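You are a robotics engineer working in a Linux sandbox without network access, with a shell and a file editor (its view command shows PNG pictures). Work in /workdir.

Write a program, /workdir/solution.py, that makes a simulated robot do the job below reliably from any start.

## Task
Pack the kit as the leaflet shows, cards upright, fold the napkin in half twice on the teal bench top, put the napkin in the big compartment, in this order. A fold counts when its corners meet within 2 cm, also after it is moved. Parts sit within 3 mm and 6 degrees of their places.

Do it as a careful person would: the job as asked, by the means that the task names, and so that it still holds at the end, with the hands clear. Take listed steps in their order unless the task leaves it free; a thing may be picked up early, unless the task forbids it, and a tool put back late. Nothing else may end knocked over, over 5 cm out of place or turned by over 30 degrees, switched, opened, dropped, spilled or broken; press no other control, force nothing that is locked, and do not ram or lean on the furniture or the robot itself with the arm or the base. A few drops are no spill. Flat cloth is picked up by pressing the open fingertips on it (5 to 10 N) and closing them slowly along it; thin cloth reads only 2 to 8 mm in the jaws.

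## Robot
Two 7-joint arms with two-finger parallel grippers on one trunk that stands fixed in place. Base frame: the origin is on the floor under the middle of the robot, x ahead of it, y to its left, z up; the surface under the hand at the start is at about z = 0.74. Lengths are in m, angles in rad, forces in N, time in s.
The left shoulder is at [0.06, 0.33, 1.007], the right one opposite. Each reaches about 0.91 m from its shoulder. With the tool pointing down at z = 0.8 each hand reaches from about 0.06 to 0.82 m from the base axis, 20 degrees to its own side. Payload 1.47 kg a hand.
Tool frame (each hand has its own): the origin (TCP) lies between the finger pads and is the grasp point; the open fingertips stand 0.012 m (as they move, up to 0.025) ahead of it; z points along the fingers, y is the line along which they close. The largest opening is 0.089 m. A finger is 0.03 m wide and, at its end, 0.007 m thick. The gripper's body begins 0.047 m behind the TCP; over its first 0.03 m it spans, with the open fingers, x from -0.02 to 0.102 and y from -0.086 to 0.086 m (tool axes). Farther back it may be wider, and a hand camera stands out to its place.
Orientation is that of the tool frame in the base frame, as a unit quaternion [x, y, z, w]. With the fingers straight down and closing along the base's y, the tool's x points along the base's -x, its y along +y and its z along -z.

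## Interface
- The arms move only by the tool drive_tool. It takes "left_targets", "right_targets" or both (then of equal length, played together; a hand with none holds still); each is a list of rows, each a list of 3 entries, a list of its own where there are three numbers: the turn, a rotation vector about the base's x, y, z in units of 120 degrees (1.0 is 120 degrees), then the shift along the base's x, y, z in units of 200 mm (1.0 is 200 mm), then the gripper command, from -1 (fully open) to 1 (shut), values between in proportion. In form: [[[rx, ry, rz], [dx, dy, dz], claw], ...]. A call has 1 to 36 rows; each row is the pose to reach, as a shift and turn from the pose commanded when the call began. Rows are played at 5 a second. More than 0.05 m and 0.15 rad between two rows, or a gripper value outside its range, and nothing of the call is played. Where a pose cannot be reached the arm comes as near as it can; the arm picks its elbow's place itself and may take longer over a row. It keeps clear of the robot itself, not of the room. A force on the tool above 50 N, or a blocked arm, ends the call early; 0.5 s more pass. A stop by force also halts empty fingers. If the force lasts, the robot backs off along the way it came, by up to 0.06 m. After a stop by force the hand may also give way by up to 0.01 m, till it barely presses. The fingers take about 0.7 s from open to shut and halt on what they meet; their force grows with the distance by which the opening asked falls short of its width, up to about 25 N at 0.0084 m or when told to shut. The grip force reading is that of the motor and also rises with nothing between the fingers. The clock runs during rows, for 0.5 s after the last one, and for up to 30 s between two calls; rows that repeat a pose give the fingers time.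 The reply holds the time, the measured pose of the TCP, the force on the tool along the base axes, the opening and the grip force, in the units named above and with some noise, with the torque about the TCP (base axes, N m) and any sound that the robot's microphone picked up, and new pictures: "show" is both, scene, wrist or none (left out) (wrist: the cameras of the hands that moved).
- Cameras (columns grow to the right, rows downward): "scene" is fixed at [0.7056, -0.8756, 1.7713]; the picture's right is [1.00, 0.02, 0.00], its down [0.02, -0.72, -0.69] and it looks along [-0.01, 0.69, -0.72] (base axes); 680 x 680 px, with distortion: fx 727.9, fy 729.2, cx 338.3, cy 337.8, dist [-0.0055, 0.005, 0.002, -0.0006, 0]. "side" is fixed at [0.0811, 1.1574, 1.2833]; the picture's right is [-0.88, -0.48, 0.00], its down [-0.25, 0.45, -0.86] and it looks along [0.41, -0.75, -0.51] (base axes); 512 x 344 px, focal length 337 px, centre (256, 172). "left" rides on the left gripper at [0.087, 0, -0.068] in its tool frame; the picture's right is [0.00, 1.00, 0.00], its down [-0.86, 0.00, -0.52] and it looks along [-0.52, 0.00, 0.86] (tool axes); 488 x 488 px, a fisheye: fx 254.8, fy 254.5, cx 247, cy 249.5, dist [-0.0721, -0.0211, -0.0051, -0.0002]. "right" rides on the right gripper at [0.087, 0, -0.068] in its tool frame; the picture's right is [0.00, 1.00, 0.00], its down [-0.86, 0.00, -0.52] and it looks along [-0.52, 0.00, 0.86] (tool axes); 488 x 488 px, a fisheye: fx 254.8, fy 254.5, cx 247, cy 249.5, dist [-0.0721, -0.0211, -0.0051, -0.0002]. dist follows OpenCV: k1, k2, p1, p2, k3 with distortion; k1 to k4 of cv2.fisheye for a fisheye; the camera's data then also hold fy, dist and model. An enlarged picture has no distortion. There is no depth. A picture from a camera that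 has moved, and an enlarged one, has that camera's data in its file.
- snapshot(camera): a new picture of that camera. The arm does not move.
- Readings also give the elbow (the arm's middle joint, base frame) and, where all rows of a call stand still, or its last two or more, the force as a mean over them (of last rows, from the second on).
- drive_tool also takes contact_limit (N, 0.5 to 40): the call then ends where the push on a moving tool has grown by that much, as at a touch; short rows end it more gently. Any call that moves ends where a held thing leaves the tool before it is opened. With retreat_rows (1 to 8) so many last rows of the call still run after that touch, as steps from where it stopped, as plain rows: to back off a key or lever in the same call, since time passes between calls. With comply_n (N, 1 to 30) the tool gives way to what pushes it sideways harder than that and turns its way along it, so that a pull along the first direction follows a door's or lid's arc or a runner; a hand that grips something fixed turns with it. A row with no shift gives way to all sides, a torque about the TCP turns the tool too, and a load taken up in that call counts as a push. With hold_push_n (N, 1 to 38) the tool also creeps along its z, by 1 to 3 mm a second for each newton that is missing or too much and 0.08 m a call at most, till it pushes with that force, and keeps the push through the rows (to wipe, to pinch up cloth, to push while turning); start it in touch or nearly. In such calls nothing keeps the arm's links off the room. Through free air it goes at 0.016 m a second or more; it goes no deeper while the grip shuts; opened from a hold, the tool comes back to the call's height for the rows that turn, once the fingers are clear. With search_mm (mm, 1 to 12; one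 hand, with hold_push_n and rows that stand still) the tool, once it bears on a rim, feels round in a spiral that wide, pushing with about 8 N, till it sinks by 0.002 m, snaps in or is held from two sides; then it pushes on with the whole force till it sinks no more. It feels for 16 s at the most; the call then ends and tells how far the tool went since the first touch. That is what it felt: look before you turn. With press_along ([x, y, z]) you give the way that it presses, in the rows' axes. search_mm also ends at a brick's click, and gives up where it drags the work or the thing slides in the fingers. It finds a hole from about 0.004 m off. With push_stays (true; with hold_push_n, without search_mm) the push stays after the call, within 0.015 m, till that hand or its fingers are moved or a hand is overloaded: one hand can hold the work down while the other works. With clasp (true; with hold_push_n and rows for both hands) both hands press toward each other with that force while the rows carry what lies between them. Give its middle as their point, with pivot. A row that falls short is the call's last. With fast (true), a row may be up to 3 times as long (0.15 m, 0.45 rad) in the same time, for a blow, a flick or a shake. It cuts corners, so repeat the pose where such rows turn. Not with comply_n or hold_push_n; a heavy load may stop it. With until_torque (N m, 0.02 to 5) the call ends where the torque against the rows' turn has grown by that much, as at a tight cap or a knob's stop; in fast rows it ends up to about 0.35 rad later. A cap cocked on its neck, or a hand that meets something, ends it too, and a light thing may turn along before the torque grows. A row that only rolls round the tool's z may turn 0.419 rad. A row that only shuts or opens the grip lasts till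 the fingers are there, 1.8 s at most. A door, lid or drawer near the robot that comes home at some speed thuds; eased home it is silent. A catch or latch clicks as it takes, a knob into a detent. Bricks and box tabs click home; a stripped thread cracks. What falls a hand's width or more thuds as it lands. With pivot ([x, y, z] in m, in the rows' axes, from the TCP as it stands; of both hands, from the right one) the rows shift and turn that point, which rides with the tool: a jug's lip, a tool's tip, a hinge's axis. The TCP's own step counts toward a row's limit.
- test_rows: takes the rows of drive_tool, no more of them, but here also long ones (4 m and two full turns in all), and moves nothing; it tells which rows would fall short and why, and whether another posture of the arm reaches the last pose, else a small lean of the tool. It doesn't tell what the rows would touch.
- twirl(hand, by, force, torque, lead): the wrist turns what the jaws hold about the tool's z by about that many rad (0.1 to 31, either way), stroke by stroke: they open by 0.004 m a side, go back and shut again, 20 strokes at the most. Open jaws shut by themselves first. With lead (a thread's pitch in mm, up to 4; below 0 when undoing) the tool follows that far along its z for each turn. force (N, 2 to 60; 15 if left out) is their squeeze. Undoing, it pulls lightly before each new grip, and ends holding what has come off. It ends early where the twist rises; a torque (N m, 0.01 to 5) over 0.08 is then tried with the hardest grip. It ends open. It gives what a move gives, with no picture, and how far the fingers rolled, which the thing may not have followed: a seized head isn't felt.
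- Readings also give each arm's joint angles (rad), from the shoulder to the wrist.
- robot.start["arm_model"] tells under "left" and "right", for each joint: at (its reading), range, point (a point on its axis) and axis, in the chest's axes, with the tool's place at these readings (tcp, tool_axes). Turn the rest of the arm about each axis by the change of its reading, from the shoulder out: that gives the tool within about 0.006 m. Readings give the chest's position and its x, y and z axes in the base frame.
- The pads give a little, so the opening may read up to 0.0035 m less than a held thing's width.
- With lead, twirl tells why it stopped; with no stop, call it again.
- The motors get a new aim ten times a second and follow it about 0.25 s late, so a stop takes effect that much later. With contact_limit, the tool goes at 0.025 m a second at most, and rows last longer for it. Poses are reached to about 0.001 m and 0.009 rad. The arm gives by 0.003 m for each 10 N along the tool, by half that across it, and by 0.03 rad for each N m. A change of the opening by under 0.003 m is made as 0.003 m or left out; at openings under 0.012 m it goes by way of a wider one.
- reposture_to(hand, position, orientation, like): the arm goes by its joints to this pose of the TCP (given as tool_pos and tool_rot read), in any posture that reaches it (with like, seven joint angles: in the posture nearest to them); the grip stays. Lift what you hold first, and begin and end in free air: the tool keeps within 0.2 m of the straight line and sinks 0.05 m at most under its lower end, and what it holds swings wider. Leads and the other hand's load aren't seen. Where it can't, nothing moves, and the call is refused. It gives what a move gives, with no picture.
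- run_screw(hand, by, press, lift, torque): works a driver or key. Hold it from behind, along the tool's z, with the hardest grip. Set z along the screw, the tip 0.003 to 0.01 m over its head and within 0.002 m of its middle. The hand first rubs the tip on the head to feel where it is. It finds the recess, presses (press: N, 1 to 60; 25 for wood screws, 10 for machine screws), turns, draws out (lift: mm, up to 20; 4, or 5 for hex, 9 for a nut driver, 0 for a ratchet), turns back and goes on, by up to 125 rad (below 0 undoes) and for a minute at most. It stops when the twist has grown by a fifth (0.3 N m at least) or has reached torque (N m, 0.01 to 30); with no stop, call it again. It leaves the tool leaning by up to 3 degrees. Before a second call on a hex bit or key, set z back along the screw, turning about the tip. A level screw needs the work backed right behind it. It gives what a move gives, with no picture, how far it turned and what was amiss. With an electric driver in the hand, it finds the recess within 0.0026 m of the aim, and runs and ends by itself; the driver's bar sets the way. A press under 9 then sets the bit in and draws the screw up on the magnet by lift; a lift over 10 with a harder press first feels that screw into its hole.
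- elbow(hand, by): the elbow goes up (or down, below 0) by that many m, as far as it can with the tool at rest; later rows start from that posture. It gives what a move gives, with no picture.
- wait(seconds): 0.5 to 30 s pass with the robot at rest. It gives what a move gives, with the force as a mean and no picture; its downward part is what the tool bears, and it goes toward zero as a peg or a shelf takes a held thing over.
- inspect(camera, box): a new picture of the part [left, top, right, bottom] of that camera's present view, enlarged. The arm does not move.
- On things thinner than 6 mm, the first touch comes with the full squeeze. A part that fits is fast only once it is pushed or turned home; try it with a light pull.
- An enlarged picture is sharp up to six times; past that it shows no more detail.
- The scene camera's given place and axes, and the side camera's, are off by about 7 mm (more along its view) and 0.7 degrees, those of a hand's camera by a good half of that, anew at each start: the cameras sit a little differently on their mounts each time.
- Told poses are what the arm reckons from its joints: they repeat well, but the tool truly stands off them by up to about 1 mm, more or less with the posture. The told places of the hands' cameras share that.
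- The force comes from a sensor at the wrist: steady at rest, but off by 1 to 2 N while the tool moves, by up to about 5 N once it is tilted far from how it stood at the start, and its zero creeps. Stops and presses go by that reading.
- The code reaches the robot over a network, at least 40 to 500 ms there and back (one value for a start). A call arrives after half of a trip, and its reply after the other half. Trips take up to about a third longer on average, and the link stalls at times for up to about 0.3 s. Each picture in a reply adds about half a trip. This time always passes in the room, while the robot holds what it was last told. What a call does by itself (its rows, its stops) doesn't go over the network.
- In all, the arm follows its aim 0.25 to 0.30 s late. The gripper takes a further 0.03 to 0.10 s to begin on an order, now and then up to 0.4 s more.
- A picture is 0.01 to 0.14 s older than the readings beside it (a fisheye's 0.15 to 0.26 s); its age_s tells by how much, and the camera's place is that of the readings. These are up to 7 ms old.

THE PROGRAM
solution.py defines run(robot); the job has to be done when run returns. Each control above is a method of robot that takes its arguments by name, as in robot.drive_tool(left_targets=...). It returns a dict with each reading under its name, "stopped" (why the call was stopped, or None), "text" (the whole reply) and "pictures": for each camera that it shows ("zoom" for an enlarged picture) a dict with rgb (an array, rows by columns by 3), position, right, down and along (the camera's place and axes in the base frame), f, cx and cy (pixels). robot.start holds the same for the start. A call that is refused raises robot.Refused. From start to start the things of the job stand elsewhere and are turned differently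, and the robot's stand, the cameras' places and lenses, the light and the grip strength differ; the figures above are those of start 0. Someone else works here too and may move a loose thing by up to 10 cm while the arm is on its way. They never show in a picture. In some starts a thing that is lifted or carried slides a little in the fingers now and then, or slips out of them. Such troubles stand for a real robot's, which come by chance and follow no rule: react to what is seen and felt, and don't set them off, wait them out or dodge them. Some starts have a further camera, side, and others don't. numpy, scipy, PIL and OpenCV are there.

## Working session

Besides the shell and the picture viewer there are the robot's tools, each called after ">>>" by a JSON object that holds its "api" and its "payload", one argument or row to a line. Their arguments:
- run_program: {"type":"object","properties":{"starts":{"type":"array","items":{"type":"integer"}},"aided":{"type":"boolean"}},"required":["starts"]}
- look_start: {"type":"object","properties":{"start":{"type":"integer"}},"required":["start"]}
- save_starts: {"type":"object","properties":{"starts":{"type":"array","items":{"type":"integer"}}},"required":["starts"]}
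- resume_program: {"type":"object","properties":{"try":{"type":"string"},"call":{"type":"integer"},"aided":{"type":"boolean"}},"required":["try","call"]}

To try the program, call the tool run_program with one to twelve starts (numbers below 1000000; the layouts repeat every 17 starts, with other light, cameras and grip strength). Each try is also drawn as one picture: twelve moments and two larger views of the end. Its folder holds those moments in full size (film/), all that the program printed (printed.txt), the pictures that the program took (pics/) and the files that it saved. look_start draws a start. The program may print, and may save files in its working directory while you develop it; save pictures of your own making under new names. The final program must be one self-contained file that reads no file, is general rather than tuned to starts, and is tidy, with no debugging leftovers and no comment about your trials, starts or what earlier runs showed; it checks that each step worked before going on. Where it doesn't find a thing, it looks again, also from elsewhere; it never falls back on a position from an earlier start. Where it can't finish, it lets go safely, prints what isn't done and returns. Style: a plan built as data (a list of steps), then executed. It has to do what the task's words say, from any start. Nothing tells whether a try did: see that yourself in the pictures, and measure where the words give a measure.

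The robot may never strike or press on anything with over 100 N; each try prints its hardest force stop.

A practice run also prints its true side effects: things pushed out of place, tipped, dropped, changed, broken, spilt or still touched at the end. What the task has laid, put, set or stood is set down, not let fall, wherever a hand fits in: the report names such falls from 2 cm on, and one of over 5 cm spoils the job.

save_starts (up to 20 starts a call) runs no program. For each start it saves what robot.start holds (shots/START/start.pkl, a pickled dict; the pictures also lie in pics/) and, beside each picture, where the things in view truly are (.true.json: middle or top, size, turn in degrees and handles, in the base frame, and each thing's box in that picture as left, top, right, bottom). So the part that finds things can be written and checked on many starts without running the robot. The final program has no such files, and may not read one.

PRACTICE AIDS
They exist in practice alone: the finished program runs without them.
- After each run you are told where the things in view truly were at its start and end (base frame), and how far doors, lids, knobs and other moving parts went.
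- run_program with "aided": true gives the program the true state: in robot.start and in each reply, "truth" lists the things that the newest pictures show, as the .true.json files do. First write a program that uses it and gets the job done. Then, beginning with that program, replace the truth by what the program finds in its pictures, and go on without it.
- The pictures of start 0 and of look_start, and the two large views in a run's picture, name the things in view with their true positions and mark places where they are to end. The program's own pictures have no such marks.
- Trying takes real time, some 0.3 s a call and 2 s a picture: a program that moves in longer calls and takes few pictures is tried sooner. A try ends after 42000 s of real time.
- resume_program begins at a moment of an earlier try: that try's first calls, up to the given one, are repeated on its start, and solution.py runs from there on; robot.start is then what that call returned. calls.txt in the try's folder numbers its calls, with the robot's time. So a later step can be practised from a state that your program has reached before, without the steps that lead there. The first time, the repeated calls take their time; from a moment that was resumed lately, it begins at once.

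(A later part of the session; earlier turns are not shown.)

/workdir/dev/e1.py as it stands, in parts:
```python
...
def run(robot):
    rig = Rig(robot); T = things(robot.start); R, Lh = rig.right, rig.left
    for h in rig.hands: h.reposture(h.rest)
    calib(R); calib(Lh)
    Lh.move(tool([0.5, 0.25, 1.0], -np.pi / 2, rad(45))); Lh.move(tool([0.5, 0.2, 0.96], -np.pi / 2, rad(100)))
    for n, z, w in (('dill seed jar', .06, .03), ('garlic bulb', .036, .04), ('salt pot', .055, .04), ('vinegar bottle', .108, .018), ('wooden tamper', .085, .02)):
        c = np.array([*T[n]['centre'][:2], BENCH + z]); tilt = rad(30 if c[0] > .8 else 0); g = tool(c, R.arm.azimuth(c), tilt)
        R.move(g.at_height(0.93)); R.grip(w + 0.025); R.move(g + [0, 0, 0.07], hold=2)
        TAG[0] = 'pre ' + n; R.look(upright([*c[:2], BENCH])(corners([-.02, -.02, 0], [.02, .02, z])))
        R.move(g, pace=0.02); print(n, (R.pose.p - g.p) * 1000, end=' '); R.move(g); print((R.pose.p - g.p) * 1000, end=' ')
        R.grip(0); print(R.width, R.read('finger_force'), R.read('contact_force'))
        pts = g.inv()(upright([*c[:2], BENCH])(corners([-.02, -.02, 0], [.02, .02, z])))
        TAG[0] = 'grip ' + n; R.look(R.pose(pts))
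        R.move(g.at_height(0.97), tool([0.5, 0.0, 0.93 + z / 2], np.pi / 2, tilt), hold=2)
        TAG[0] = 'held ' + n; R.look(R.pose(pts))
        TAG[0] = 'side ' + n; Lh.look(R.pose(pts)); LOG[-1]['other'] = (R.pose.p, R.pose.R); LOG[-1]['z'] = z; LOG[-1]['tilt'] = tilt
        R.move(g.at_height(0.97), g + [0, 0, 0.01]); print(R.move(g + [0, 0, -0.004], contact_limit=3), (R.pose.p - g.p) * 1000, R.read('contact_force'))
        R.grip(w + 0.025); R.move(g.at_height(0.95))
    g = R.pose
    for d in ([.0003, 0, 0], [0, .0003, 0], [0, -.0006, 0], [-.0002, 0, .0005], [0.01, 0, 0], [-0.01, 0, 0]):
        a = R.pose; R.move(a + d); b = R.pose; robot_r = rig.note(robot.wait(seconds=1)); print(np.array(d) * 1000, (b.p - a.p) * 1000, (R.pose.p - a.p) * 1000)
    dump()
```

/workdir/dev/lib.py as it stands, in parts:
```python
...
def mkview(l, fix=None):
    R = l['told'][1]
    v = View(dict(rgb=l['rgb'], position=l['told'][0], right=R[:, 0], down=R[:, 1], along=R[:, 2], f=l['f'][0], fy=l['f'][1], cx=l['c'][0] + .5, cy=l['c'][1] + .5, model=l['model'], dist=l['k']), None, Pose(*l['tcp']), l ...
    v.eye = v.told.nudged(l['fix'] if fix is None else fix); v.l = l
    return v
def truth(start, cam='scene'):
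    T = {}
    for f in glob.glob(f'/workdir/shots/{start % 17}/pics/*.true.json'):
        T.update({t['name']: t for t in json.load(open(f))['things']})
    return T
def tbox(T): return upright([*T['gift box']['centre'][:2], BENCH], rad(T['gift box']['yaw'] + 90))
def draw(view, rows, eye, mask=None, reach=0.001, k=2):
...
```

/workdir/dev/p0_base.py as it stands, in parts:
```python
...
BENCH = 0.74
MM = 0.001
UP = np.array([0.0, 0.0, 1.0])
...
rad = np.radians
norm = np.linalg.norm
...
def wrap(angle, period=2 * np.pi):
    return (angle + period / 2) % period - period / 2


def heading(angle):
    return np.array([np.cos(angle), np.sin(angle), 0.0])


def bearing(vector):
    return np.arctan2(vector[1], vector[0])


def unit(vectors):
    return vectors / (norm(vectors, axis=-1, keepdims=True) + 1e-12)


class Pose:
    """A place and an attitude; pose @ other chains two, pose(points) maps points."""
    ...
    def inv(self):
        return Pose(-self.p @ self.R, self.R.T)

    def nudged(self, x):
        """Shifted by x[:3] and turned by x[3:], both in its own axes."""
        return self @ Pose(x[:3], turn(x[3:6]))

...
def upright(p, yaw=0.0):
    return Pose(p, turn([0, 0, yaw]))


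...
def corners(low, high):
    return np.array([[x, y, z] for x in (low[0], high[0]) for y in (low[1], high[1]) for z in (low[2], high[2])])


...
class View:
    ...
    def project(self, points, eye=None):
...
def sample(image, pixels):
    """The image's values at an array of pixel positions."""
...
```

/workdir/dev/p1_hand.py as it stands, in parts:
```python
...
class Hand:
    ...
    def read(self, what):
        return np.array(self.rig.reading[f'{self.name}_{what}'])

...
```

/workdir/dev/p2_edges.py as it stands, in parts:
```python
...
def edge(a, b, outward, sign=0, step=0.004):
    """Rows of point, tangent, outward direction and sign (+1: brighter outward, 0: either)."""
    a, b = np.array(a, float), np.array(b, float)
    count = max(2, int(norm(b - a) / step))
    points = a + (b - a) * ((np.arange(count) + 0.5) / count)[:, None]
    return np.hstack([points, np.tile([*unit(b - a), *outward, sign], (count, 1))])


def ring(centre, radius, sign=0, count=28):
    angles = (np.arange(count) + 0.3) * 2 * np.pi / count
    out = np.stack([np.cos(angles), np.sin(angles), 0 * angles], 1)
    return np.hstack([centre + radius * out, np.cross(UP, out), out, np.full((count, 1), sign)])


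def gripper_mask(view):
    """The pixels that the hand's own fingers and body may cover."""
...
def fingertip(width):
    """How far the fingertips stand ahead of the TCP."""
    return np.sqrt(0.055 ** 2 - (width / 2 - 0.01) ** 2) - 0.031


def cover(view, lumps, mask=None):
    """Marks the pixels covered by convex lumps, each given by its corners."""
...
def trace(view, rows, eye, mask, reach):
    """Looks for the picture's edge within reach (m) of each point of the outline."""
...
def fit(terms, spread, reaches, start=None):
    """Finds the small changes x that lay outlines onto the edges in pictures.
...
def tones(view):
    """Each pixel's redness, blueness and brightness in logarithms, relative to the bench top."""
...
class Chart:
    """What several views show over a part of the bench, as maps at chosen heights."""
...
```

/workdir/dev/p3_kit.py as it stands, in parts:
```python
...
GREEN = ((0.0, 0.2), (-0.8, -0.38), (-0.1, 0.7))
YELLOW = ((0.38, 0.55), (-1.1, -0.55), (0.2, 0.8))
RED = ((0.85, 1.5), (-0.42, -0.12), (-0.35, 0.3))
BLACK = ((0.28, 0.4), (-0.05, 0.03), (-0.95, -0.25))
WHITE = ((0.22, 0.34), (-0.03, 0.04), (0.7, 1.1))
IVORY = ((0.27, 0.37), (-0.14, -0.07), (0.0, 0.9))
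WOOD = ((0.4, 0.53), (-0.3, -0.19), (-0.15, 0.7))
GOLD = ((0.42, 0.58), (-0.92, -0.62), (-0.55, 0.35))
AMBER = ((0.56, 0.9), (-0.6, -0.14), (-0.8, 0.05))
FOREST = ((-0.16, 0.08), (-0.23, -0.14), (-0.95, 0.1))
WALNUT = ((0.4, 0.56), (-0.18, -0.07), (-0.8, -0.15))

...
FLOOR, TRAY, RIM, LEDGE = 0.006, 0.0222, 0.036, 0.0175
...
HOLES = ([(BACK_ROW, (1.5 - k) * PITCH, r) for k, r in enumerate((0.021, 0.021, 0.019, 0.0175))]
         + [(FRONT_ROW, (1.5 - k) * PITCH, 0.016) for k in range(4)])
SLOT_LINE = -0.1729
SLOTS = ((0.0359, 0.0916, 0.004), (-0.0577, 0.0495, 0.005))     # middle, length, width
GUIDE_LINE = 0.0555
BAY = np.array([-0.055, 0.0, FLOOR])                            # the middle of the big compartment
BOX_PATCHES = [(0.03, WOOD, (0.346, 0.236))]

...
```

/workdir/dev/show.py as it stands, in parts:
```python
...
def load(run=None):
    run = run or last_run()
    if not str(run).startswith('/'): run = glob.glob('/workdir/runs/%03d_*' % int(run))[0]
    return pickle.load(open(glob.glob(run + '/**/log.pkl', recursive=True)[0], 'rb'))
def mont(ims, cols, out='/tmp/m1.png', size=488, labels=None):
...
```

View /tmp/m1.png

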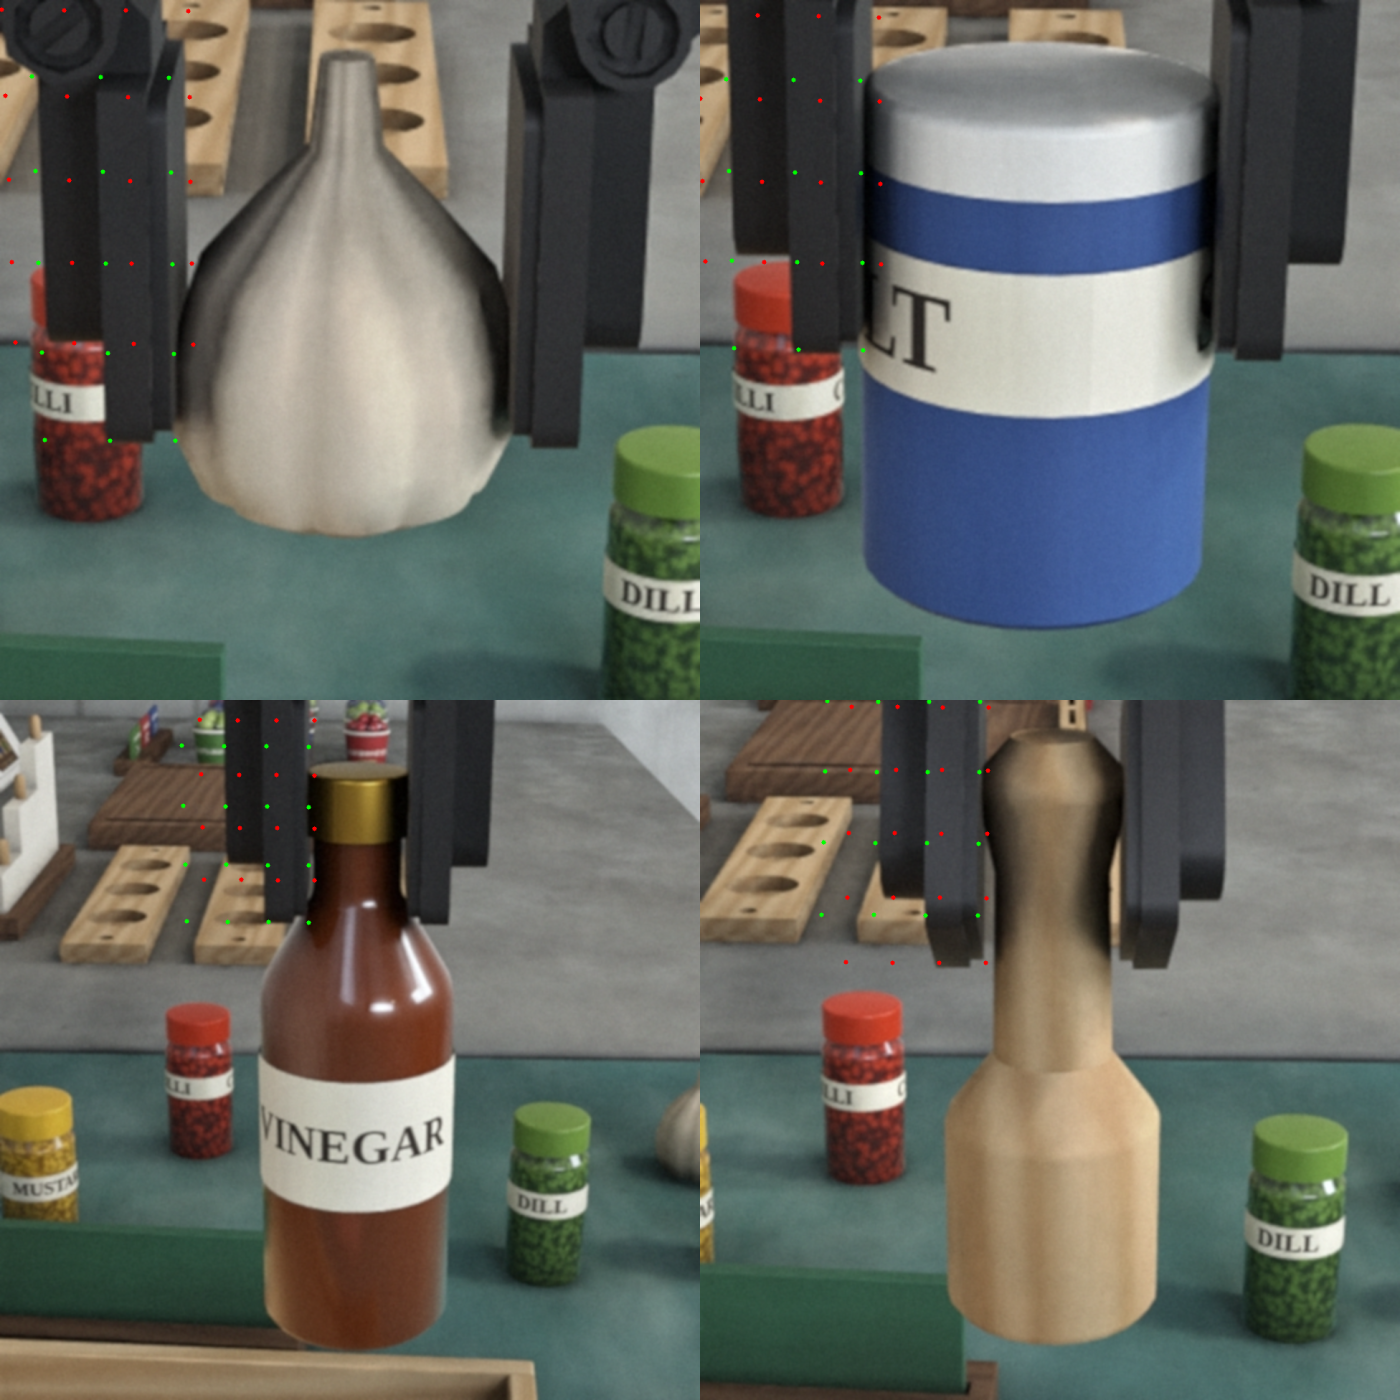

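```bash
cd /workdir
cat > dev/p4_parts.py <<'E'


# ---------------------------------------------------------------- the parts

class Part:
    """A part of the kit. Its frame starts under its foot, and seat is that frame's place in the box."""

    def __init__(self, name, seat, patches):
        self.name, self.seat, self.patches = name, seat, patches
        self.pose, self.packed = None, False


class Round(Part):
    """A container, given by its profile (r, z in mm) and the heights at which its colour changes."""

    def __init__(self, name, hole, profile, bands, grasp, patches):
        super().__init__(name, Pose([*HOLES[hole][:2], FLOOR]), patches)
        self.r, self.z = np.array(profile, float).T * MM
        self.bands, self.grasp = np.array(bands) * MM, np.array(grasp) * MM
        self.height, self.mouth = self.z[-1], TRAY - FLOOR

    def radius(self, z):
        return np.interp(z, self.z, self.r, -1, -1)

    def edges(self, eye):
        """All rings and flank lines, and which of their points stand out from this place."""
        levels = np.concatenate([self.z, self.bands])
        slopes = np.diff(self.r) / np.diff(self.z)
        below, above = (np.concatenate([[1e3], slopes, [-1e3]])[np.searchsorted(self.z, levels + step)] for step in (-1e-6, 1e-6))
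        rows, shown = [], []
        for k, z in enumerate(levels):
            circle = ring(z * UP, self.radius(z), count=40)
            sight = eye.p - circle[:, :3]
            low, high = ((sight * circle[:, 6:9]).sum(1) > slope * sight[:, 2] for slope in (below[k], above[k]))
            rows.append(circle)
            shown.append(low | high if z >= self.height or k >= len(self.z) else (low != high) & (below[k] > above[k]))
        for k, slope in enumerate(slopes):
            share = (self.r[k] + slope * (eye.p[2] - self.z[k])) / norm(eye.p[:2])
            for side in (-1, 1):
                out = heading(bearing(eye.p) + side * np.arccos(np.clip(share, -1, 1)))
                rows.append(edge(*[self.r[j] * out + self.z[j] * UP for j in (k, k + 1)], out, step=0.0025))
                shown.append(np.full(len(rows[-1]), abs(share) < 0.9))
        return np.vstack(rows), np.concatenate(shown)

    def outline(self, eye):
        rows, shown = self.edges(eye)
        rows = rows[shown]
        rays = rows[:, None, :3] + unit(eye.p - rows[:, None, :3]) * np.arange(0.002, 0.11, 0.003)[:, None]
        return rows[(norm(rays[..., :2], axis=-1) > self.radius(rays[..., 2]) - 0.0003).all(1)]
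E
cat > /tmp/a.py <<'E'
import sys; sys.path.insert(0,'dev')
from lib import *
from scipy.optimize import least_squares
L=load(7); T=truth(7)
S=[('dill seed jar',[(15,0),(15,49),(13,53),(14.5,54),(14.5,66)],[29,39],.06),
('garlic bulb',[(13,0),(17.5,7),(19.3,14),(19,21),(16.5,28),(10,36),(3.8,43),(2.6,52)],[],.036),
('salt pot',[(20,0),(20,57),(19,58)],[25,42,50],.055),
('vinegar bottle',[(18,0),(18,66),(14,77),(8.2,85),(7.7,96),(8.6,97),(8.6,107)],[29,55],.108),
('wooden tamper',[(16.5,0),(16.5,32),(9,42),(8.5,70),(10.7,83),(5.5,90)],[],.085)]
ims=[]
for j,(n,prof,bands,gz) in enumerate(S):
    V=[mkview(L[14+4*j+i]) for i in range(4)]
    c=np.array([*T[n]['centre'][:2],BENCH]); G=V[1].tcp; H=V[2].tcp; O=Pose(*L[17+4*j]['other'])
    p0=np.array(prof,float); nb=len(bands); K=len(p0)
    def model(x):
        p=p0.copy(); p[:,0]+=x[:K]; p[1:,1]+=x[K:2*K-1]
        return Round(n,0,p,np.array(bands)+x[2*K-1:2*K-1+nb],(0,0),[])
    def eyes(x):
        y=x[-12:]*MM
        A=Pose(c+[y[0],y[1],0]); B=Pose(c+[y[2],y[3],0]); rel=(G.inv()@B)
        return [A.inv()@V[0].eye, B.inv()@V[1].eye, (H@rel).nudged([*y[4:7],0,0,0]).inv()@V[2].eye, (O@rel).nudged([*(y[4:7]+y[7:10]),y[10]*10,y[11]*10,0]).inv()@V[3].eye]
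    x=np.zeros(2*K-1+nb+12); sp=np.array([.7]*K+[1.5]*(K-2)+[.3]+[2]*nb+[1]*4+[.15]*3+[.7]*3+[.3]*2)
    def masks(k):
        if k<3: return gripper_mask(V[k])
        w=V[2].width; tip=fingertip(w)
        return cover(V[3],[O(corners([-.016,w/2-.0008,tip-.06],[.016,w/2+.02,tip+.001])*[1,s,1]) for s in(-1,1)])
    for reach in (.002,.0015,.001,.001,.0007,.0007):
        m=model(x); E=eyes(x); marks=[]
        for k in range(4):
            allr,sh=m.edges(E[k]); rows=m.outline(E[k]); P,px,nn,w,sc=trace(V[k],rows,E[k],masks(k),reach)
            # parametrise each point by (segment, share, angle)
            z=P[:,2]; isb=np.array([np.abs(m.bands-zz).argmin() if nb and np.abs(m.bands-zz).min()<1e-9 else -1 for zz in z])
            marks.append((np.interp(z,m.z,np.arange(K)),isb,unit(P*[1,1,0]),px,nn,w,sc))
        def res(x):
            m=model(x); E=eyes(x); out=[]
            for k,(u,isb,d,px,nn,w,sc) in enumerate(marks):
                z=np.interp(u,np.arange(K),m.z); 
                if nb: z=np.where(isb>=0,m.bands[isb],z)
                P=d*np.interp(z,m.z,m.r)[:,None]+z[:,None]*UP
                out.append(((V[k].project(P,E[k])-px)*nn).sum(1)*w/sc/MM/.15)
            return np.concatenate(out+[x/sp])
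        x=least_squares(res,x,loss='cauchy',diff_step=None,x_scale=1).x
    m=model(x); print(n,np.stack([m.r,m.z],1).round(4).__mul__(1000).round(1).tolist(),m.bands*1000,x[-12:])
    for k in (0,2,3): ims.append(draw(V[k],m.outline(eyes(x)[k]),eyes(x)[k],masks(k),.0007))
mont([ims[3*j+k] for k in range(3) for j in range(5)],5,size=380)
E
time python3 /tmp/a.py
```

```text
dill seed jar [[15.1, 0.0], [15.4, 45.8], [13.0, 52.9], [14.5, 54.2], [14.2, 65.1]] [28.63 39.14] [-1.26 -0.77 -2.54  0.14 -0.13  0.05 -0.21 -1.52 -1.6   0.34  0.13  0.05]
garlic bulb [[15.0, 0.0], [18.1, 5.5], [19.3, 8.9], [19.6, 19.5], [17.1, 27.3], [10.0, 35.5], [4.1, 41.7], [3.0, 51.7]] [] [-0.51 -0.51 -1.46  0.63  0.03 -0.03  0.01 -7.83 -0.44 -2.47 -1.23 -3.99]
salt pot [[20.2, 0.0], [20.1, 56.4], [19.1, 58.1]] [24.94 41.48 49.63] [-0.64 -0.15 -1.61  0.3  -0.    0.03  0.01 -3.17 -0.54 -0.46 -0.13 -0.06]
vinegar bottle [[18.2, 0.0], [18.7, 61.0], [14.1, 76.7], [9.3, 85.2], [7.5, 95.9], [9.6, 97.1], [8.7, 106.5]] [28.62 54.78] [-0.63 -0.08 -1.   -0.36  0.06  0.03 -0.   -1.38 -1.03  0.9   0.14  2.24]
wooden tamper [[16.6, 0.0], [16.6, 31.1], [9.0, 41.6], [8.4, 68.4], [11.2, 82.9], [6.0, 89.5]] [] [-0.32 -0.21 -0.68 -0.61  0.11 -0.03  0.32 -0.97 -0.38  0.02  0.66  0.03]
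real	0m3.305s
user	0m5.882s
sys	0m0.303s
```

View /tmp/m1.png

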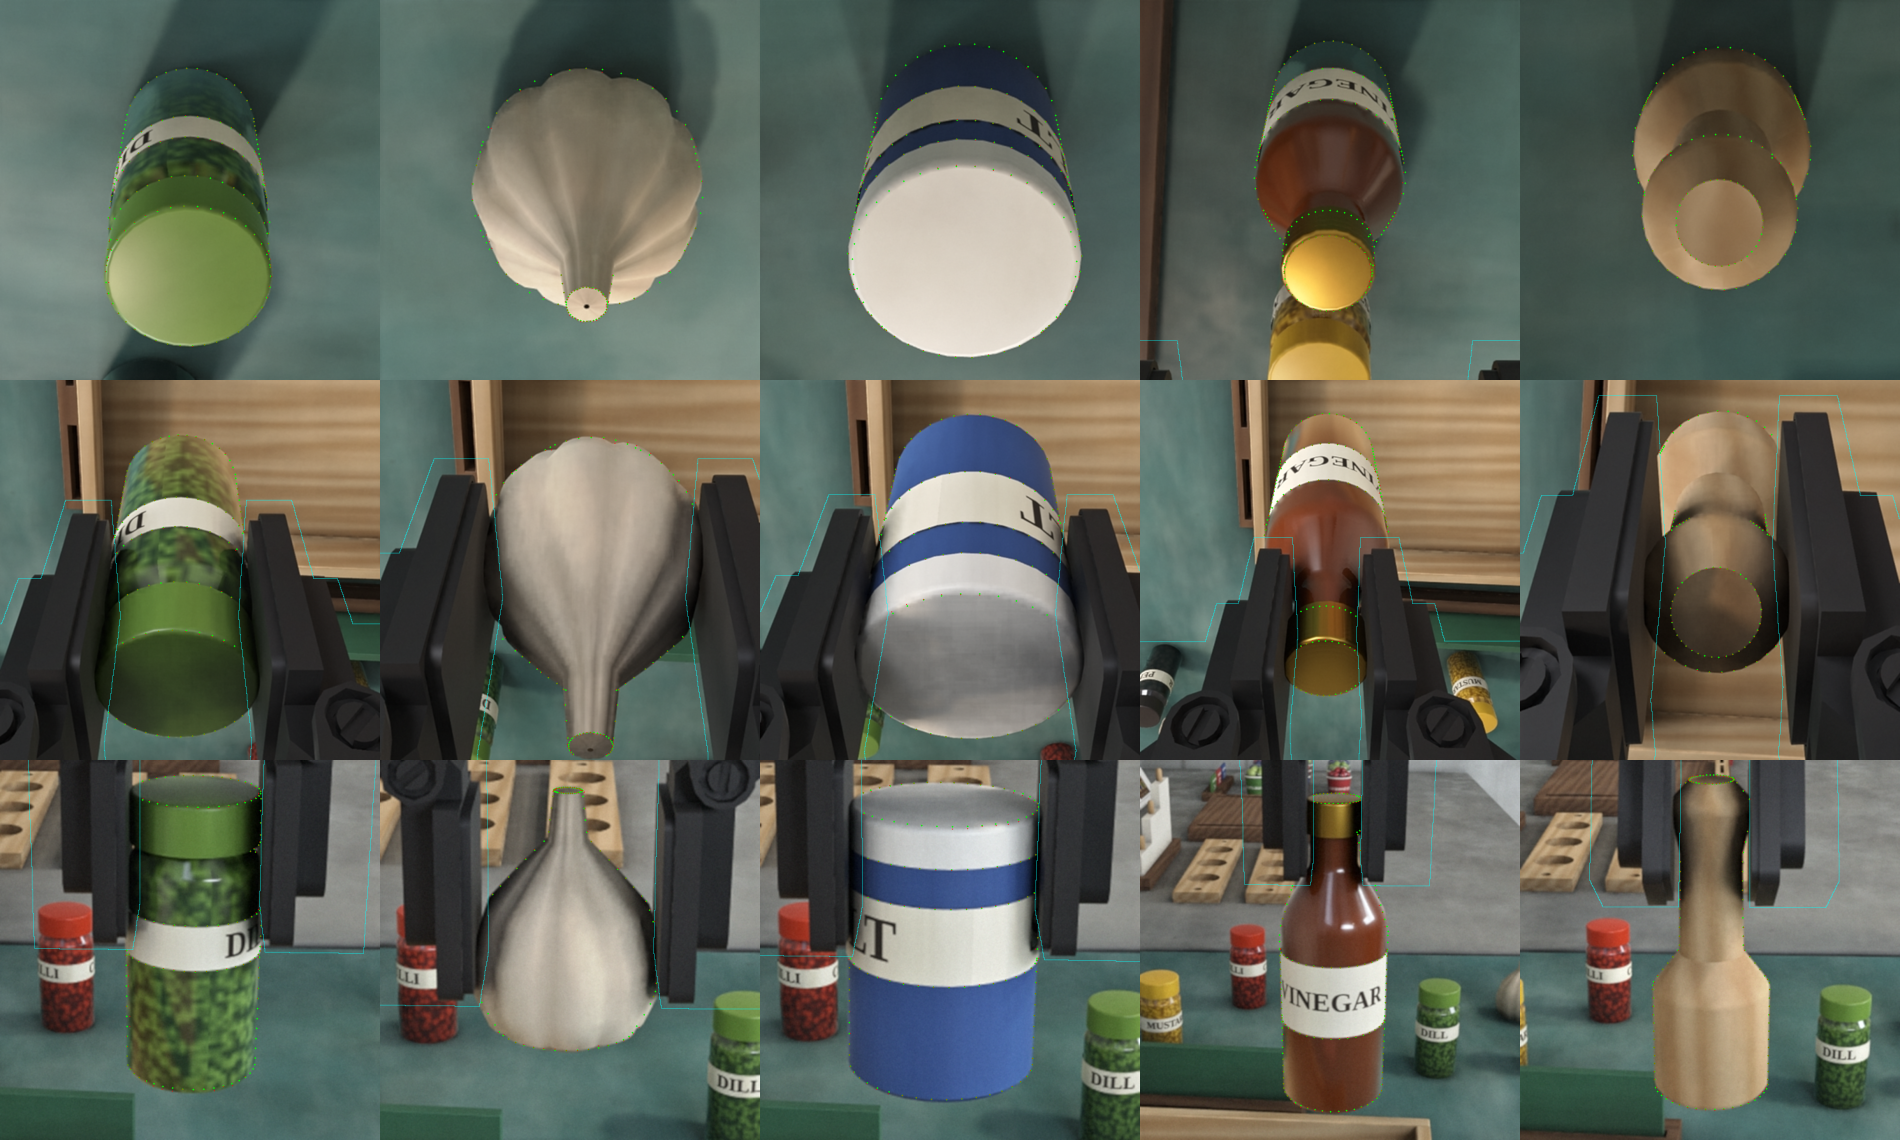

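```bash
cd /workdir; cat > /tmp/a.py <<'E'
import sys; sys.path.insert(0,'dev')
from lib import *
L=load(7); T=truth(7)
S=[('dill seed jar',[(15,0),(15,48),(13,53),(14.4,54.5),(14.4,65),(13.6,66)],[29,39.6]),
('garlic bulb',[(15,0),(18,5.5),(19.3,9),(19.5,19.5),(17,27.5),(10,36),(4,42),(3,52)],[]),
('salt pot',[(20,0),(20,56.5),(19,58)],[25,41.8,50]),
('vinegar bottle',[(18,0),(18,66),(14,77),(8.2,85),(7.7,96),(9,97),(9,107)],[29,55]),
('wooden tamper',[(16.5,0),(16.5,31.5),(9,42),(8.4,69),(11,83),(6,90)],[])]
for j,(n,prof,bands) in enumerate(S):
    V=[mkview(L[14+4*j+i]) for i in range(4)]; m=Round(n,0,prof,bands,(0,0),[])
    A=upright([*T[n]['centre'][:2],BENCH],V[1].tcp.yaw)
    out=[]
    for vs,sz in (([0],1e-5),([1],1e-5),([0],.003),([1],.003),([0,1],.003)):
        x,met,c=fit([(V[k],gripper_mask(V[k]),m.outline,lambda x,k=k:A.nudged([x[0],x[1+k],x[3],0,0,0]).inv()@V[k].eye) for k in vs],[.003,.003,.003,sz],(.003,.002,.001,.0007,.0007))
        out.append(f"{vs} x{x[0]*1e3:.2f} z{x[3]*1e3:.2f} m{met:.2f}")
    print(n[:6],' | '.join(out), (A.inv()@V[1].tcp).p*1000)
print(L[14]['fix']*1000)
E
python3 /tmp/a.py
```

```text
dill s [0] x-1.06 z0.00 m0.90 | [1] x-1.85 z-0.00 m0.82 | [0] x-0.41 z1.21 m0.91 | [1] x-1.92 z-0.08 m0.81 | [0, 1] x-0.68 z0.82 m0.80 [-0.21  0.47 60.31]
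garlic [0] x-0.29 z-0.00 m0.85 | [1] x-1.15 z-0.00 m0.86 | [0] x-0.46 z-0.26 m0.86 | [1] x-1.67 z-0.35 m0.85 | [0, 1] x0.29 z0.91 m0.77 [ 0.52  0.25 36.76]
salt p [0] x-0.40 z0.00 m0.77 | [1] x-1.28 z0.00 m0.84 | [0] x-0.05 z0.80 m0.79 | [1] x-0.75 z0.68 m0.90 | [0, 1] x0.09 z1.19 m0.77 [ 0.26 -0.03 55.26]
vinega [0] x0.08 z0.00 m0.84 | [1] x-0.21 z-0.00 m0.82 | [0] x0.29 z0.51 m0.84 | [1] x-0.29 z-0.11 m0.82 | [0, 1] x0.14 z0.25 m0.82 [  0.47  -0.53 107.97]
wooden [0] x-0.24 z0.00 m0.85 | [1] x-0.45 z-0.00 m0.82 | [0] x-0.10 z0.85 m0.85 | [1] x-0.41 z0.09 m0.82 | [0, 1] x-0.14 z0.72 m0.84 [-0.66 -0.68 83.85]
[ 1.81  2.68  1.07  3.76 -0.13 -0.22]
```

```bash
cd /workdir; cat > dev/p4_parts.py <<'E'


# ---------------------------------------------------------------- the parts

class Part:
    """A part of the kit. Its frame starts under its foot, and seat is that frame's place in the box.

    The patches (height, colour, size) tell how it looks from above. The fingers reach down to one of
    the heights in depths when they hold it, and it sinks by socket into its seat.
    """

    def __init__(self, name, seat, socket, depths, patches):
        self.name, self.seat, self.socket, self.patches = name, seat, socket, patches
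        self.depths = np.array(depths) * MM
        self.pose, self.packed = None, False


class Round(Part):
    """A container, given by its profile (r, z in mm) and the heights at which its colour changes."""

    rest = 0.0

    def __init__(self, name, hole, profile, bands, depths, patches):
        super().__init__(name, Pose([*HOLES[hole][:2], FLOOR]), TRAY - FLOOR, depths, patches)
        self.r, self.z = np.array(profile, float).T * MM
        self.bands, self.height = np.array(bands) * MM, self.z[-1]
        levels = np.union1d(self.z, np.arange(0.01, self.height, 0.01))
        self.cloud = np.vstack([ring(z * UP, self.radius(z), count=16)[:, :3] for z in levels])

    def radius(self, z):
        return np.interp(z, self.z, self.r, -1, -1)

    def outline(self, eye, sunk=0.0):
        """The rings and flank lines that stand out from this place."""
        levels = np.concatenate([self.z, self.bands])
        slopes = np.diff(self.r) / np.diff(self.z)
        below, above = (np.array([1e3, *slopes, -1e3])[np.searchsorted(self.z, levels + step)] for step in (-1e-6, 1e-6))
        rows = []
        for k, z in enumerate(levels):
            circle = ring(z * UP, self.radius(z), count=40)
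            sight = eye.p - circle[:, :3]
            low, high = ((sight * circle[:, 6:9]).sum(1) > slope * sight[:, 2] for slope in (below[k], above[k]))
            rows.append(circle[low | high if k >= len(self.z) else (low != high) & (below[k] > above[k])])
        for k, slope in enumerate(slopes):
            share = (self.r[k] + slope * (eye.p[2] - self.z[k])) / (norm(eye.p[:2]) + 1e-9)
            for side in (-1, 1) if abs(share) < 0.9 else ():
                out = heading(bearing(eye.p) + side * np.arccos(share))
                rows.append(edge(*[self.r[j] * out + self.z[j] * UP for j in (k, k + 1)], out, step=0.0025))
        rows = np.vstack(rows)
        rays = rows[:, None, :3] + unit(eye.p - rows[:, None, :3]) * np.arange(0.002, 0.11, 0.003)[:, None]
        return rows[(norm(rays[..., :2], axis=-1) > self.radius(rays[..., 2]) - 0.0003).all(1) & (rows[:, 2] >= sunk)]


class Flat(Part):
    """A card or board that stands in a rack, with its x along its length."""

    rest = 0.004

    def __init__(self, name, place, size, mouth, depths, patches):
        super().__init__(name, upright([*place, FLOOR], np.pi / 2), mouth - FLOOR, depths, patches)
        self.length, self.thickness, self.height = np.array(size) * MM
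        self.cloud = np.array([[x, y * self.thickness / 2, z] for y in (-1, 1)
                               for x in np.linspace(-0.5, 0.5, size[0] // 6) * self.length
                               for z in np.linspace(0, self.height, 5)])

    def outline(self, eye, sunk=0.0):
        """The edges between the faces that are seen from this place and those that are not."""
        half = np.array([self.length, self.thickness, self.height - sunk]) / 2
        middle, rows = (sunk + half[2]) * UP, []
        for axes in (np.roll(np.eye(3), k, 0) for k in range(3)):
            for one, other in (axes[1:] * [[a], [b]] for a in (-1, 1) for b in (-1, 1)):
                centre = middle + half * (one + other)
                if ((eye.p - centre) @ one > 0) != ((eye.p - centre) @ other > 0):
                    reach = half * axes[0] - 0.0005 * axes[0]
                    rows.append(edge(centre - reach, centre + reach, unit(one + other), step=max(0.0005, norm(reach) / 15)))
        return np.vstack(rows)


def kit():
    """The parts in the leaflet's order."""
    def jar(name, hole, colour):
        return Round(name, hole, [(15, 0), (15, 48), (13, 53), (14.4, 54.5), (14.4, 65), (13.6, 66)], [29, 39.6],
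                     [33, 42], [(0.065, colour, [0.029])])

    return [
        Flat('divider', (GUIDE_LINE, 0), (218, 6, 46), RIM, [20],
             [(height, FOREST, [0.218, 0.008]) for height in (0.03, 0.046)]),
        Round('garlic bulb', 0, [(15, 0), (18, 5.5), (19.3, 9), (19.5, 19.5), (17, 27.5), (10, 36), (4, 42), (3, 52)], [],
              [10, 19], [(0.022, IVORY, [0.037])]),
        Round('salt pot', 1, [(20, 0), (20, 56.5), (19, 58)], [25, 41.8, 50], [26, 34], [(0.057, WHITE, [0.04])]),
        Round('vinegar bottle', 2, [(18, 0), (18, 66), (14, 77), (8.2, 85), (7.7, 96), (9, 97), (9, 107)], [29, 55],
              [88], [(0.105, GOLD, [0.018]), (0.072, AMBER, [0.034])]),
        Round('tamper', 3, [(16.5, 0), (16.5, 31.5), (9, 42), (8.4, 69), (11, 83), (6, 90)], [],
              [62], [(0.084, WOOD, [0.021]), (0.025, WOOD, [0.033])]),
        jar('dill jar', 4, GREEN), jar('mustard jar', 5, YELLOW), jar('chilli jar', 6, RED), jar('peppercorn jar', 7, BLACK),
        Flat('gift card', (SLOT_LINE, SLOTS[0][0]), (90, 3, 58), LEDGE, [33],
             [(height, PAPER, [0.09, 0.006]) for height in (0.03, 0.055)]),
        Flat('price ticket', (SLOT_LINE, SLOTS[1][0]), (48, 4, 50), LEDGE, [33],
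             [(0.015, WALNUT, [0.06, 0.032]), (0.048, BLACK, [0.048, 0.006])])]


def locate(part, views, pose, reaches, others=()):
    """Lays the outline of a standing part onto the pictures; gives its pose and the share that was met."""
    def moved(x):
        return pose.nudged([*x[:3], 0, 0, x[3]])

    sunk = RACK - part.rest if part.rest else 0.0
    terms = []
    for view in views:
        nearer = [other.pose(other.cloud) for other in others if norm(other.pose.p - view.eye.p) < norm(pose.p - view.eye.p)]
        terms.append((view, cover(view, nearer, gripper_mask(view)), lambda eye: part.outline(eye, sunk),
                      lambda x, view=view: moved(x).inv() @ view.eye))
    x, met, count = fit(terms, [0.01, 0.01, 0.0001, 0.1 if part.rest else 1e-6], reaches)
    return moved(x), met * (count > 20)


def spot_parts(parts, views, box):
    """Finds the parts on the bench: by their colours first, then by their outlines. Gives those not found."""
    chart = Chart(views, (0.2, box.p[1] - 0.56), (1.02, box.p[1] + 0.12))
    x, y, _ = np.moveaxis(box.inv()(chart.grid), -1, 0)
    beside = (abs(x) > 0.19) | (abs(y) > 0.13)
    guesses = []
    for part in parts:
        for pose, colour in chart.guesses(part.patches, 3, beside):
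            if colour > 0.1:
                pose, met = locate(part, views, pose + part.rest * UP, (0.005, 0.003, 0.002))
                guesses.append((colour + met, met, part, pose))
    missing, taken = list(parts), []
    for score, met, part, pose in sorted(guesses, key=lambda guess: -guess[0]):
        if part in missing and met > 0.35 and all(norm(pose.p - other) > 0.025 for other in taken):
            part.pose = pose
            missing.remove(part)
            taken.append(pose.p)
    spot_parts.guesses = guesses
    return missing
E
python3 - <<'E'
import re
s=open('/workdir/dev/p3_kit.py').read()
s=s.replace("WALNUT = (","PAPER = ((0.22, 0.37), (-0.14, 0.04), (0.2, 1.1))\nWALNUT = (")
s=s.replace("BOX_PATCHES =","RACK = 0.016                                                    # the height of the cards' racks on the bench\nBOX_PATCHES =")
open('/workdir/dev/p3_kit.py','w').write(s)
E
cat >> dev/lib.py <<'E'
TN={'divider':'box divider','garlic bulb':'garlic bulb','salt pot':'salt pot','vinegar bottle':'vinegar bottle','tamper':'wooden tamper','dill jar':'dill seed jar','mustard jar':'mustard seed jar','chilli jar':'chilli flake jar','peppercorn jar':'peppercorn jar','gift card':'gift card','price ticket':'kit price ticket'}
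E
cat > /tmp/a.py <<'E'
import sys; sys.path.insert(0,'dev')
from lib import *
F=pickle.load(open('dev/fix006.pkl','rb')); 
for s in range(9):
    L=load(f'/workdir/runs/006_start{s}'); T=truth(s); f=F[s,'right'] if (s,'right') in F else F[s]
    f=f[0] if isinstance(f,tuple) else f
    V=[mkview(L[i],f) for i in (7,8,9)]; P=kit(); box=tbox(T)
    if s==0: print([((v.eye.p-box.p*[0,1,1]).round(2),np.degrees(v.tcp.yaw).round(), np.degrees(np.arccos(-v.tcp.R[2,2])).round()) for v in V])
    t=time.process_time(); miss=spot_parts(P,V,box); t=time.process_time()-t
    out=[]
    for p in P:
        c=np.array(T[TN[p.name]]['centre'][:2]); G=[g for g in spot_parts.guesses if g[2] is p]
        good=[g for g in G if norm(g[3].p[:2]-c)<.006]; bad=[g for g in G if norm(g[3].p[:2]-c)>=.006]
        e=norm(p.pose.p[:2]-c)*1000 if p.pose else -1
        out.append(f"{p.name[:3]} {e:.1f} " + (f"{good[0][0]-good[0][1]:.1f}+{good[0][1]:.1f}" if good else 'NONE') + (f"/{max(g[0] for g in bad):.1f}" if bad else '') + (f" y{np.degrees(wrap(p.pose.yaw-rad(T[TN[p.name]]['yaw']),np.pi)):.1f}" if p.rest and p.pose else ''))
    print(s,round(t,1),' | '.join(out))
E
python3 /tmp/a.py
```

```text
[(array([ 0.58, -0.27,  0.34]), np.float64(0.0), np.float64(15.0)), (array([ 0.76, -0.27,  0.36]), np.float64(-0.0), np.float64(31.0)), (array([ 0.66, -0.36,  0.35]), np.float64(0.0), np.float64(25.0))]
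0 2.7 div 0.6 0.8+0.8/1.1 y0.0 | gar 0.5 0.9+0.9/0.8 | sal 0.1 0.9+0.8/0.7 | vin 0.9 0.6+0.7 | tam 0.9 0.5+0.8/0.5 | dil 0.5 0.9+0.7/0.3 | mus 0.4 0.9+0.7 | chi 0.8 0.9+0.7/0.5 | pep 0.8 0.6+0.5/0.6 | gif 1.1 0.6+0.7/0.8 y-1.4 | pri 6.1 NONE/1.1 y2.5
1 2.5 div 0.8 0.6+0.9/1.1 y-0.4 | gar 0.9 0.9+0.7/0.6 | sal 0.5 0.9+0.7/0.7 | vin 0.3 0.5+0.5/0.4 | tam 0.2 0.9+0.8/0.4 | dil 0.7 0.9+0.6 | mus 1.6 0.1+0.6 | chi 1.0 0.7+0.6/0.5 | pep -1.0 0.6+0.3/0.7 | gif -1.0 NONE/0.6 | pri 0.7 0.4+0.6/0.6 y1.3
2 2.5 div 2.0 0.7+0.7/1.1 y-0.2 | gar 1.6 0.7+0.7/0.8 | sal 2.1 0.7+0.8/0.5 | vin 1.8 0.6+0.7 | tam 2.2 0.9+0.8/0.5 | dil 2.2 0.6+0.6 | mus 1.6 0.9+0.8/0.4 | chi 1.6 0.9+0.7/0.6 | pep 1.5 0.8+0.5/0.5 | gif 3.0 0.6+0.8/0.6 y-1.4 | pri 1.2 0.3+0.6/0.4 y0.6
3 2.4 div 0.5 0.8+0.6/1.1 y-0.4 | gar 1.5 1.0+0.8/0.6 | sal 0.8 0.7+0.9/0.8 | vin 1.0 0.7+0.7 | tam 2.0 0.8+0.8/0.7 | dil 1.2 0.9+0.8 | mus 1.5 0.9+0.8/0.2 | chi 0.9 0.9+0.7/0.7 | pep 1.0 0.6+0.6/0.6 | gif -1.0 NONE/0.5 | pri 0.9 0.4+0.5/0.7 y-0.2
4 2.5 div 0.8 0.6+0.9/1.3 y-0.4 | gar 1.0 0.9+0.9/0.8 | sal 0.7 0.9+0.9/0.7 | vin 0.8 0.7+0.7/0.5 | tam 0.6 0.8+0.9/0.7 | dil 0.8 0.9+0.8 | mus 1.5 0.6+0.7 | chi 0.8 0.7+0.8/0.7 | pep -1.0 NONE/0.7 | gif 1.7 0.5+0.8/0.5 y-1.7 | pri 4.6 0.4+0.5/0.9 y9.2
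5 2.4 div 0.9 0.7+0.8/1.1 y-0.6 | gar 0.2 1.0+0.8/0.7 | sal 0.6 0.9+0.8/0.7 | vin 1.0 0.5+0.7 | tam 0.6 0.7+0.9/0.7 | dil -1.0 NONE/0.5 | mus 0.7 0.6+0.7/0.4 | chi 1.1 0.9+0.7 | pep 1.6 0.8+0.7/0.9 | gif -1.0 NONE/0.7 | pri 1.6 0.4+0.9/0.8 y-0.1
6 2.5 div 1.6 0.7+0.9/1.1 y-0.2 | gar 1.8 0.9+0.9/0.6 | sal 1.1 0.7+0.9/0.8 | vin 1.4 0.4+0.7/0.5 | tam 493.1 NONE/0.6 | dil 0.9 0.3+0.7 | mus 1.5 0.6+0.7/0.3 | chi 2.0 0.9+0.7/0.3 | pep 0.7 0.8+0.6/0.7 | gif -1.0 NONE/0.5 | pri 0.5 0.3+0.9/0.8 y0.6
7 2.4 div 0.3 0.7+0.9/1.3 y-0.3 | gar 0.7 0.6+0.7/0.7 | sal 0.5 0.9+0.8/0.6 | vin 0.7 0.6+0.7 | tam 0.6 0.8+0.8/0.5 | dil -1.0 0.3+0.3 | mus 1.3 0.8+0.7 | chi 1.1 0.9+0.7/0.5 | pep 729.1 NONE/0.8 | gif 0.4 0.6+0.8/0.5 y-1.4 | pri 0.1 0.5+0.9/0.7 y1.4
8 2.4 div 0.2 0.6+0.9/0.8 y-0.4 | gar 0.5 0.9+0.9/0.8 | sal 0.8 0.9+0.9/0.7 | vin -1.0 NONE/0.7 | tam 0.7 0.6+0.9/0.6 | dil 0.5 0.8+0.7 | mus 1.0 0.9+0.8/0.6 | chi 0.4 0.9+0.7 | pep 1.6 0.8+0.5/0.7 | gif 1.1 0.6+0.8/0.5 y-0.4 | pri 0.6 0.4+0.7/0.8 y-0.7
```

```bash
cd /workdir; cat > /tmp/a.py <<'E'
import sys; sys.path.insert(0,'dev')
from lib import *
F=pickle.load(open('dev/fix006.pkl','rb')); ims=[];lab=[]
for s,n in ((0,'price ticket'),(1,'peppercorn jar'),(1,'gift card'),(1,'mustard jar'),(3,'gift card'),(4,'peppercorn jar'),(4,'price ticket'),(5,'dill jar'),(5,'gift card'),(6,'tamper'),(6,'gift card'),(7,'dill jar'),(7,'peppercorn jar'),(8,'vinegar bottle')):
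    L=load(f'/workdir/runs/006_start{s}'); T=truth(s); f=F[s,'right'] if (s,'right') in F else F[s]
    f=f[0] if isinstance(f,tuple) else f
    V=[mkview(L[i],f) for i in (7,8,9)]; p=[p for p in kit() if p.name==n][0]; c=np.array(T[TN[n]]['centre']); o=[]
    for v in V:
        px=v.project(c); ims.append(cv2.getRectSubPix(v.rgb,(90,90),tuple(map(float,px)))); lab.append(f'{s} {n[:5]}')
        t=tones(v); o.append(sample(t,v.project(np.array([[c[0],c[1],BENCH+p.patches[-1][0]-.002]])))[0])
    print(s,n,*o)
mont(ims,9,size=200,labels=lab)
E
python3 /tmp/a.py
```

```text
0 price ticket [ 0.26 -0.02  0.12] [0.27 0.01 0.06] [ 0.25 -0.    0.31]
1 peppercorn jar [ 0.33 -0.02 -0.46] [ 0.37 -0.03  0.31] [ 0.22  0.01 -1.02]
1 gift card [ 0.28 -0.09  0.39] [ 0.31 -0.1   0.18] [ 0.3  -0.11  0.08]
1 mustard jar [ 0.37 -0.38  0.79] [0.28 0.04 0.44] [ 0.47 -0.64  0.57]
3 gift card [ 0.29 -0.14  0.11] [ 0.31 -0.13  0.15] [ 0.28 -0.14  0.07]
4 peppercorn jar [ 0.34 -0.02  0.01] [0.29 0.01 0.61] [ 0.26  0.   -1.  ]
4 price ticket [ 0.25 -0.01  0.08] [ 0.3  -0.01  0.1 ] [ 0.27 -0.02  0.19]
5 dill jar [ 0.21 -0.26  0.69] [0.28 0.02 0.61] [ 0.17 -0.36  0.51]
5 gift card [ 0.28 -0.1   0.24] [ 0.32 -0.11  0.27] [ 0.29 -0.11  0.14]
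6 tamper [ 0.23  0.01 -1.26] [0.27 0.04 0.6 ] [ 0.28  0.04 -0.77]
6 gift card [ 0.24 -0.1   0.04] [ 0.28 -0.1   0.13] [ 0.26 -0.11  0.04]
7 dill jar [ 0.19 -0.3   0.57] [0.28 0.04 0.68] [ 0.21 -0.31  0.57]
7 peppercorn jar [ 0.35 -0.03  0.46] [0.28 0.04 0.66] [0.28 0.03 0.66]
8 vinegar bottle [ 0.54 -0.1  -0.53] [0.29 0.02 0.62] [ 0.53 -0.09 -0.43]
```

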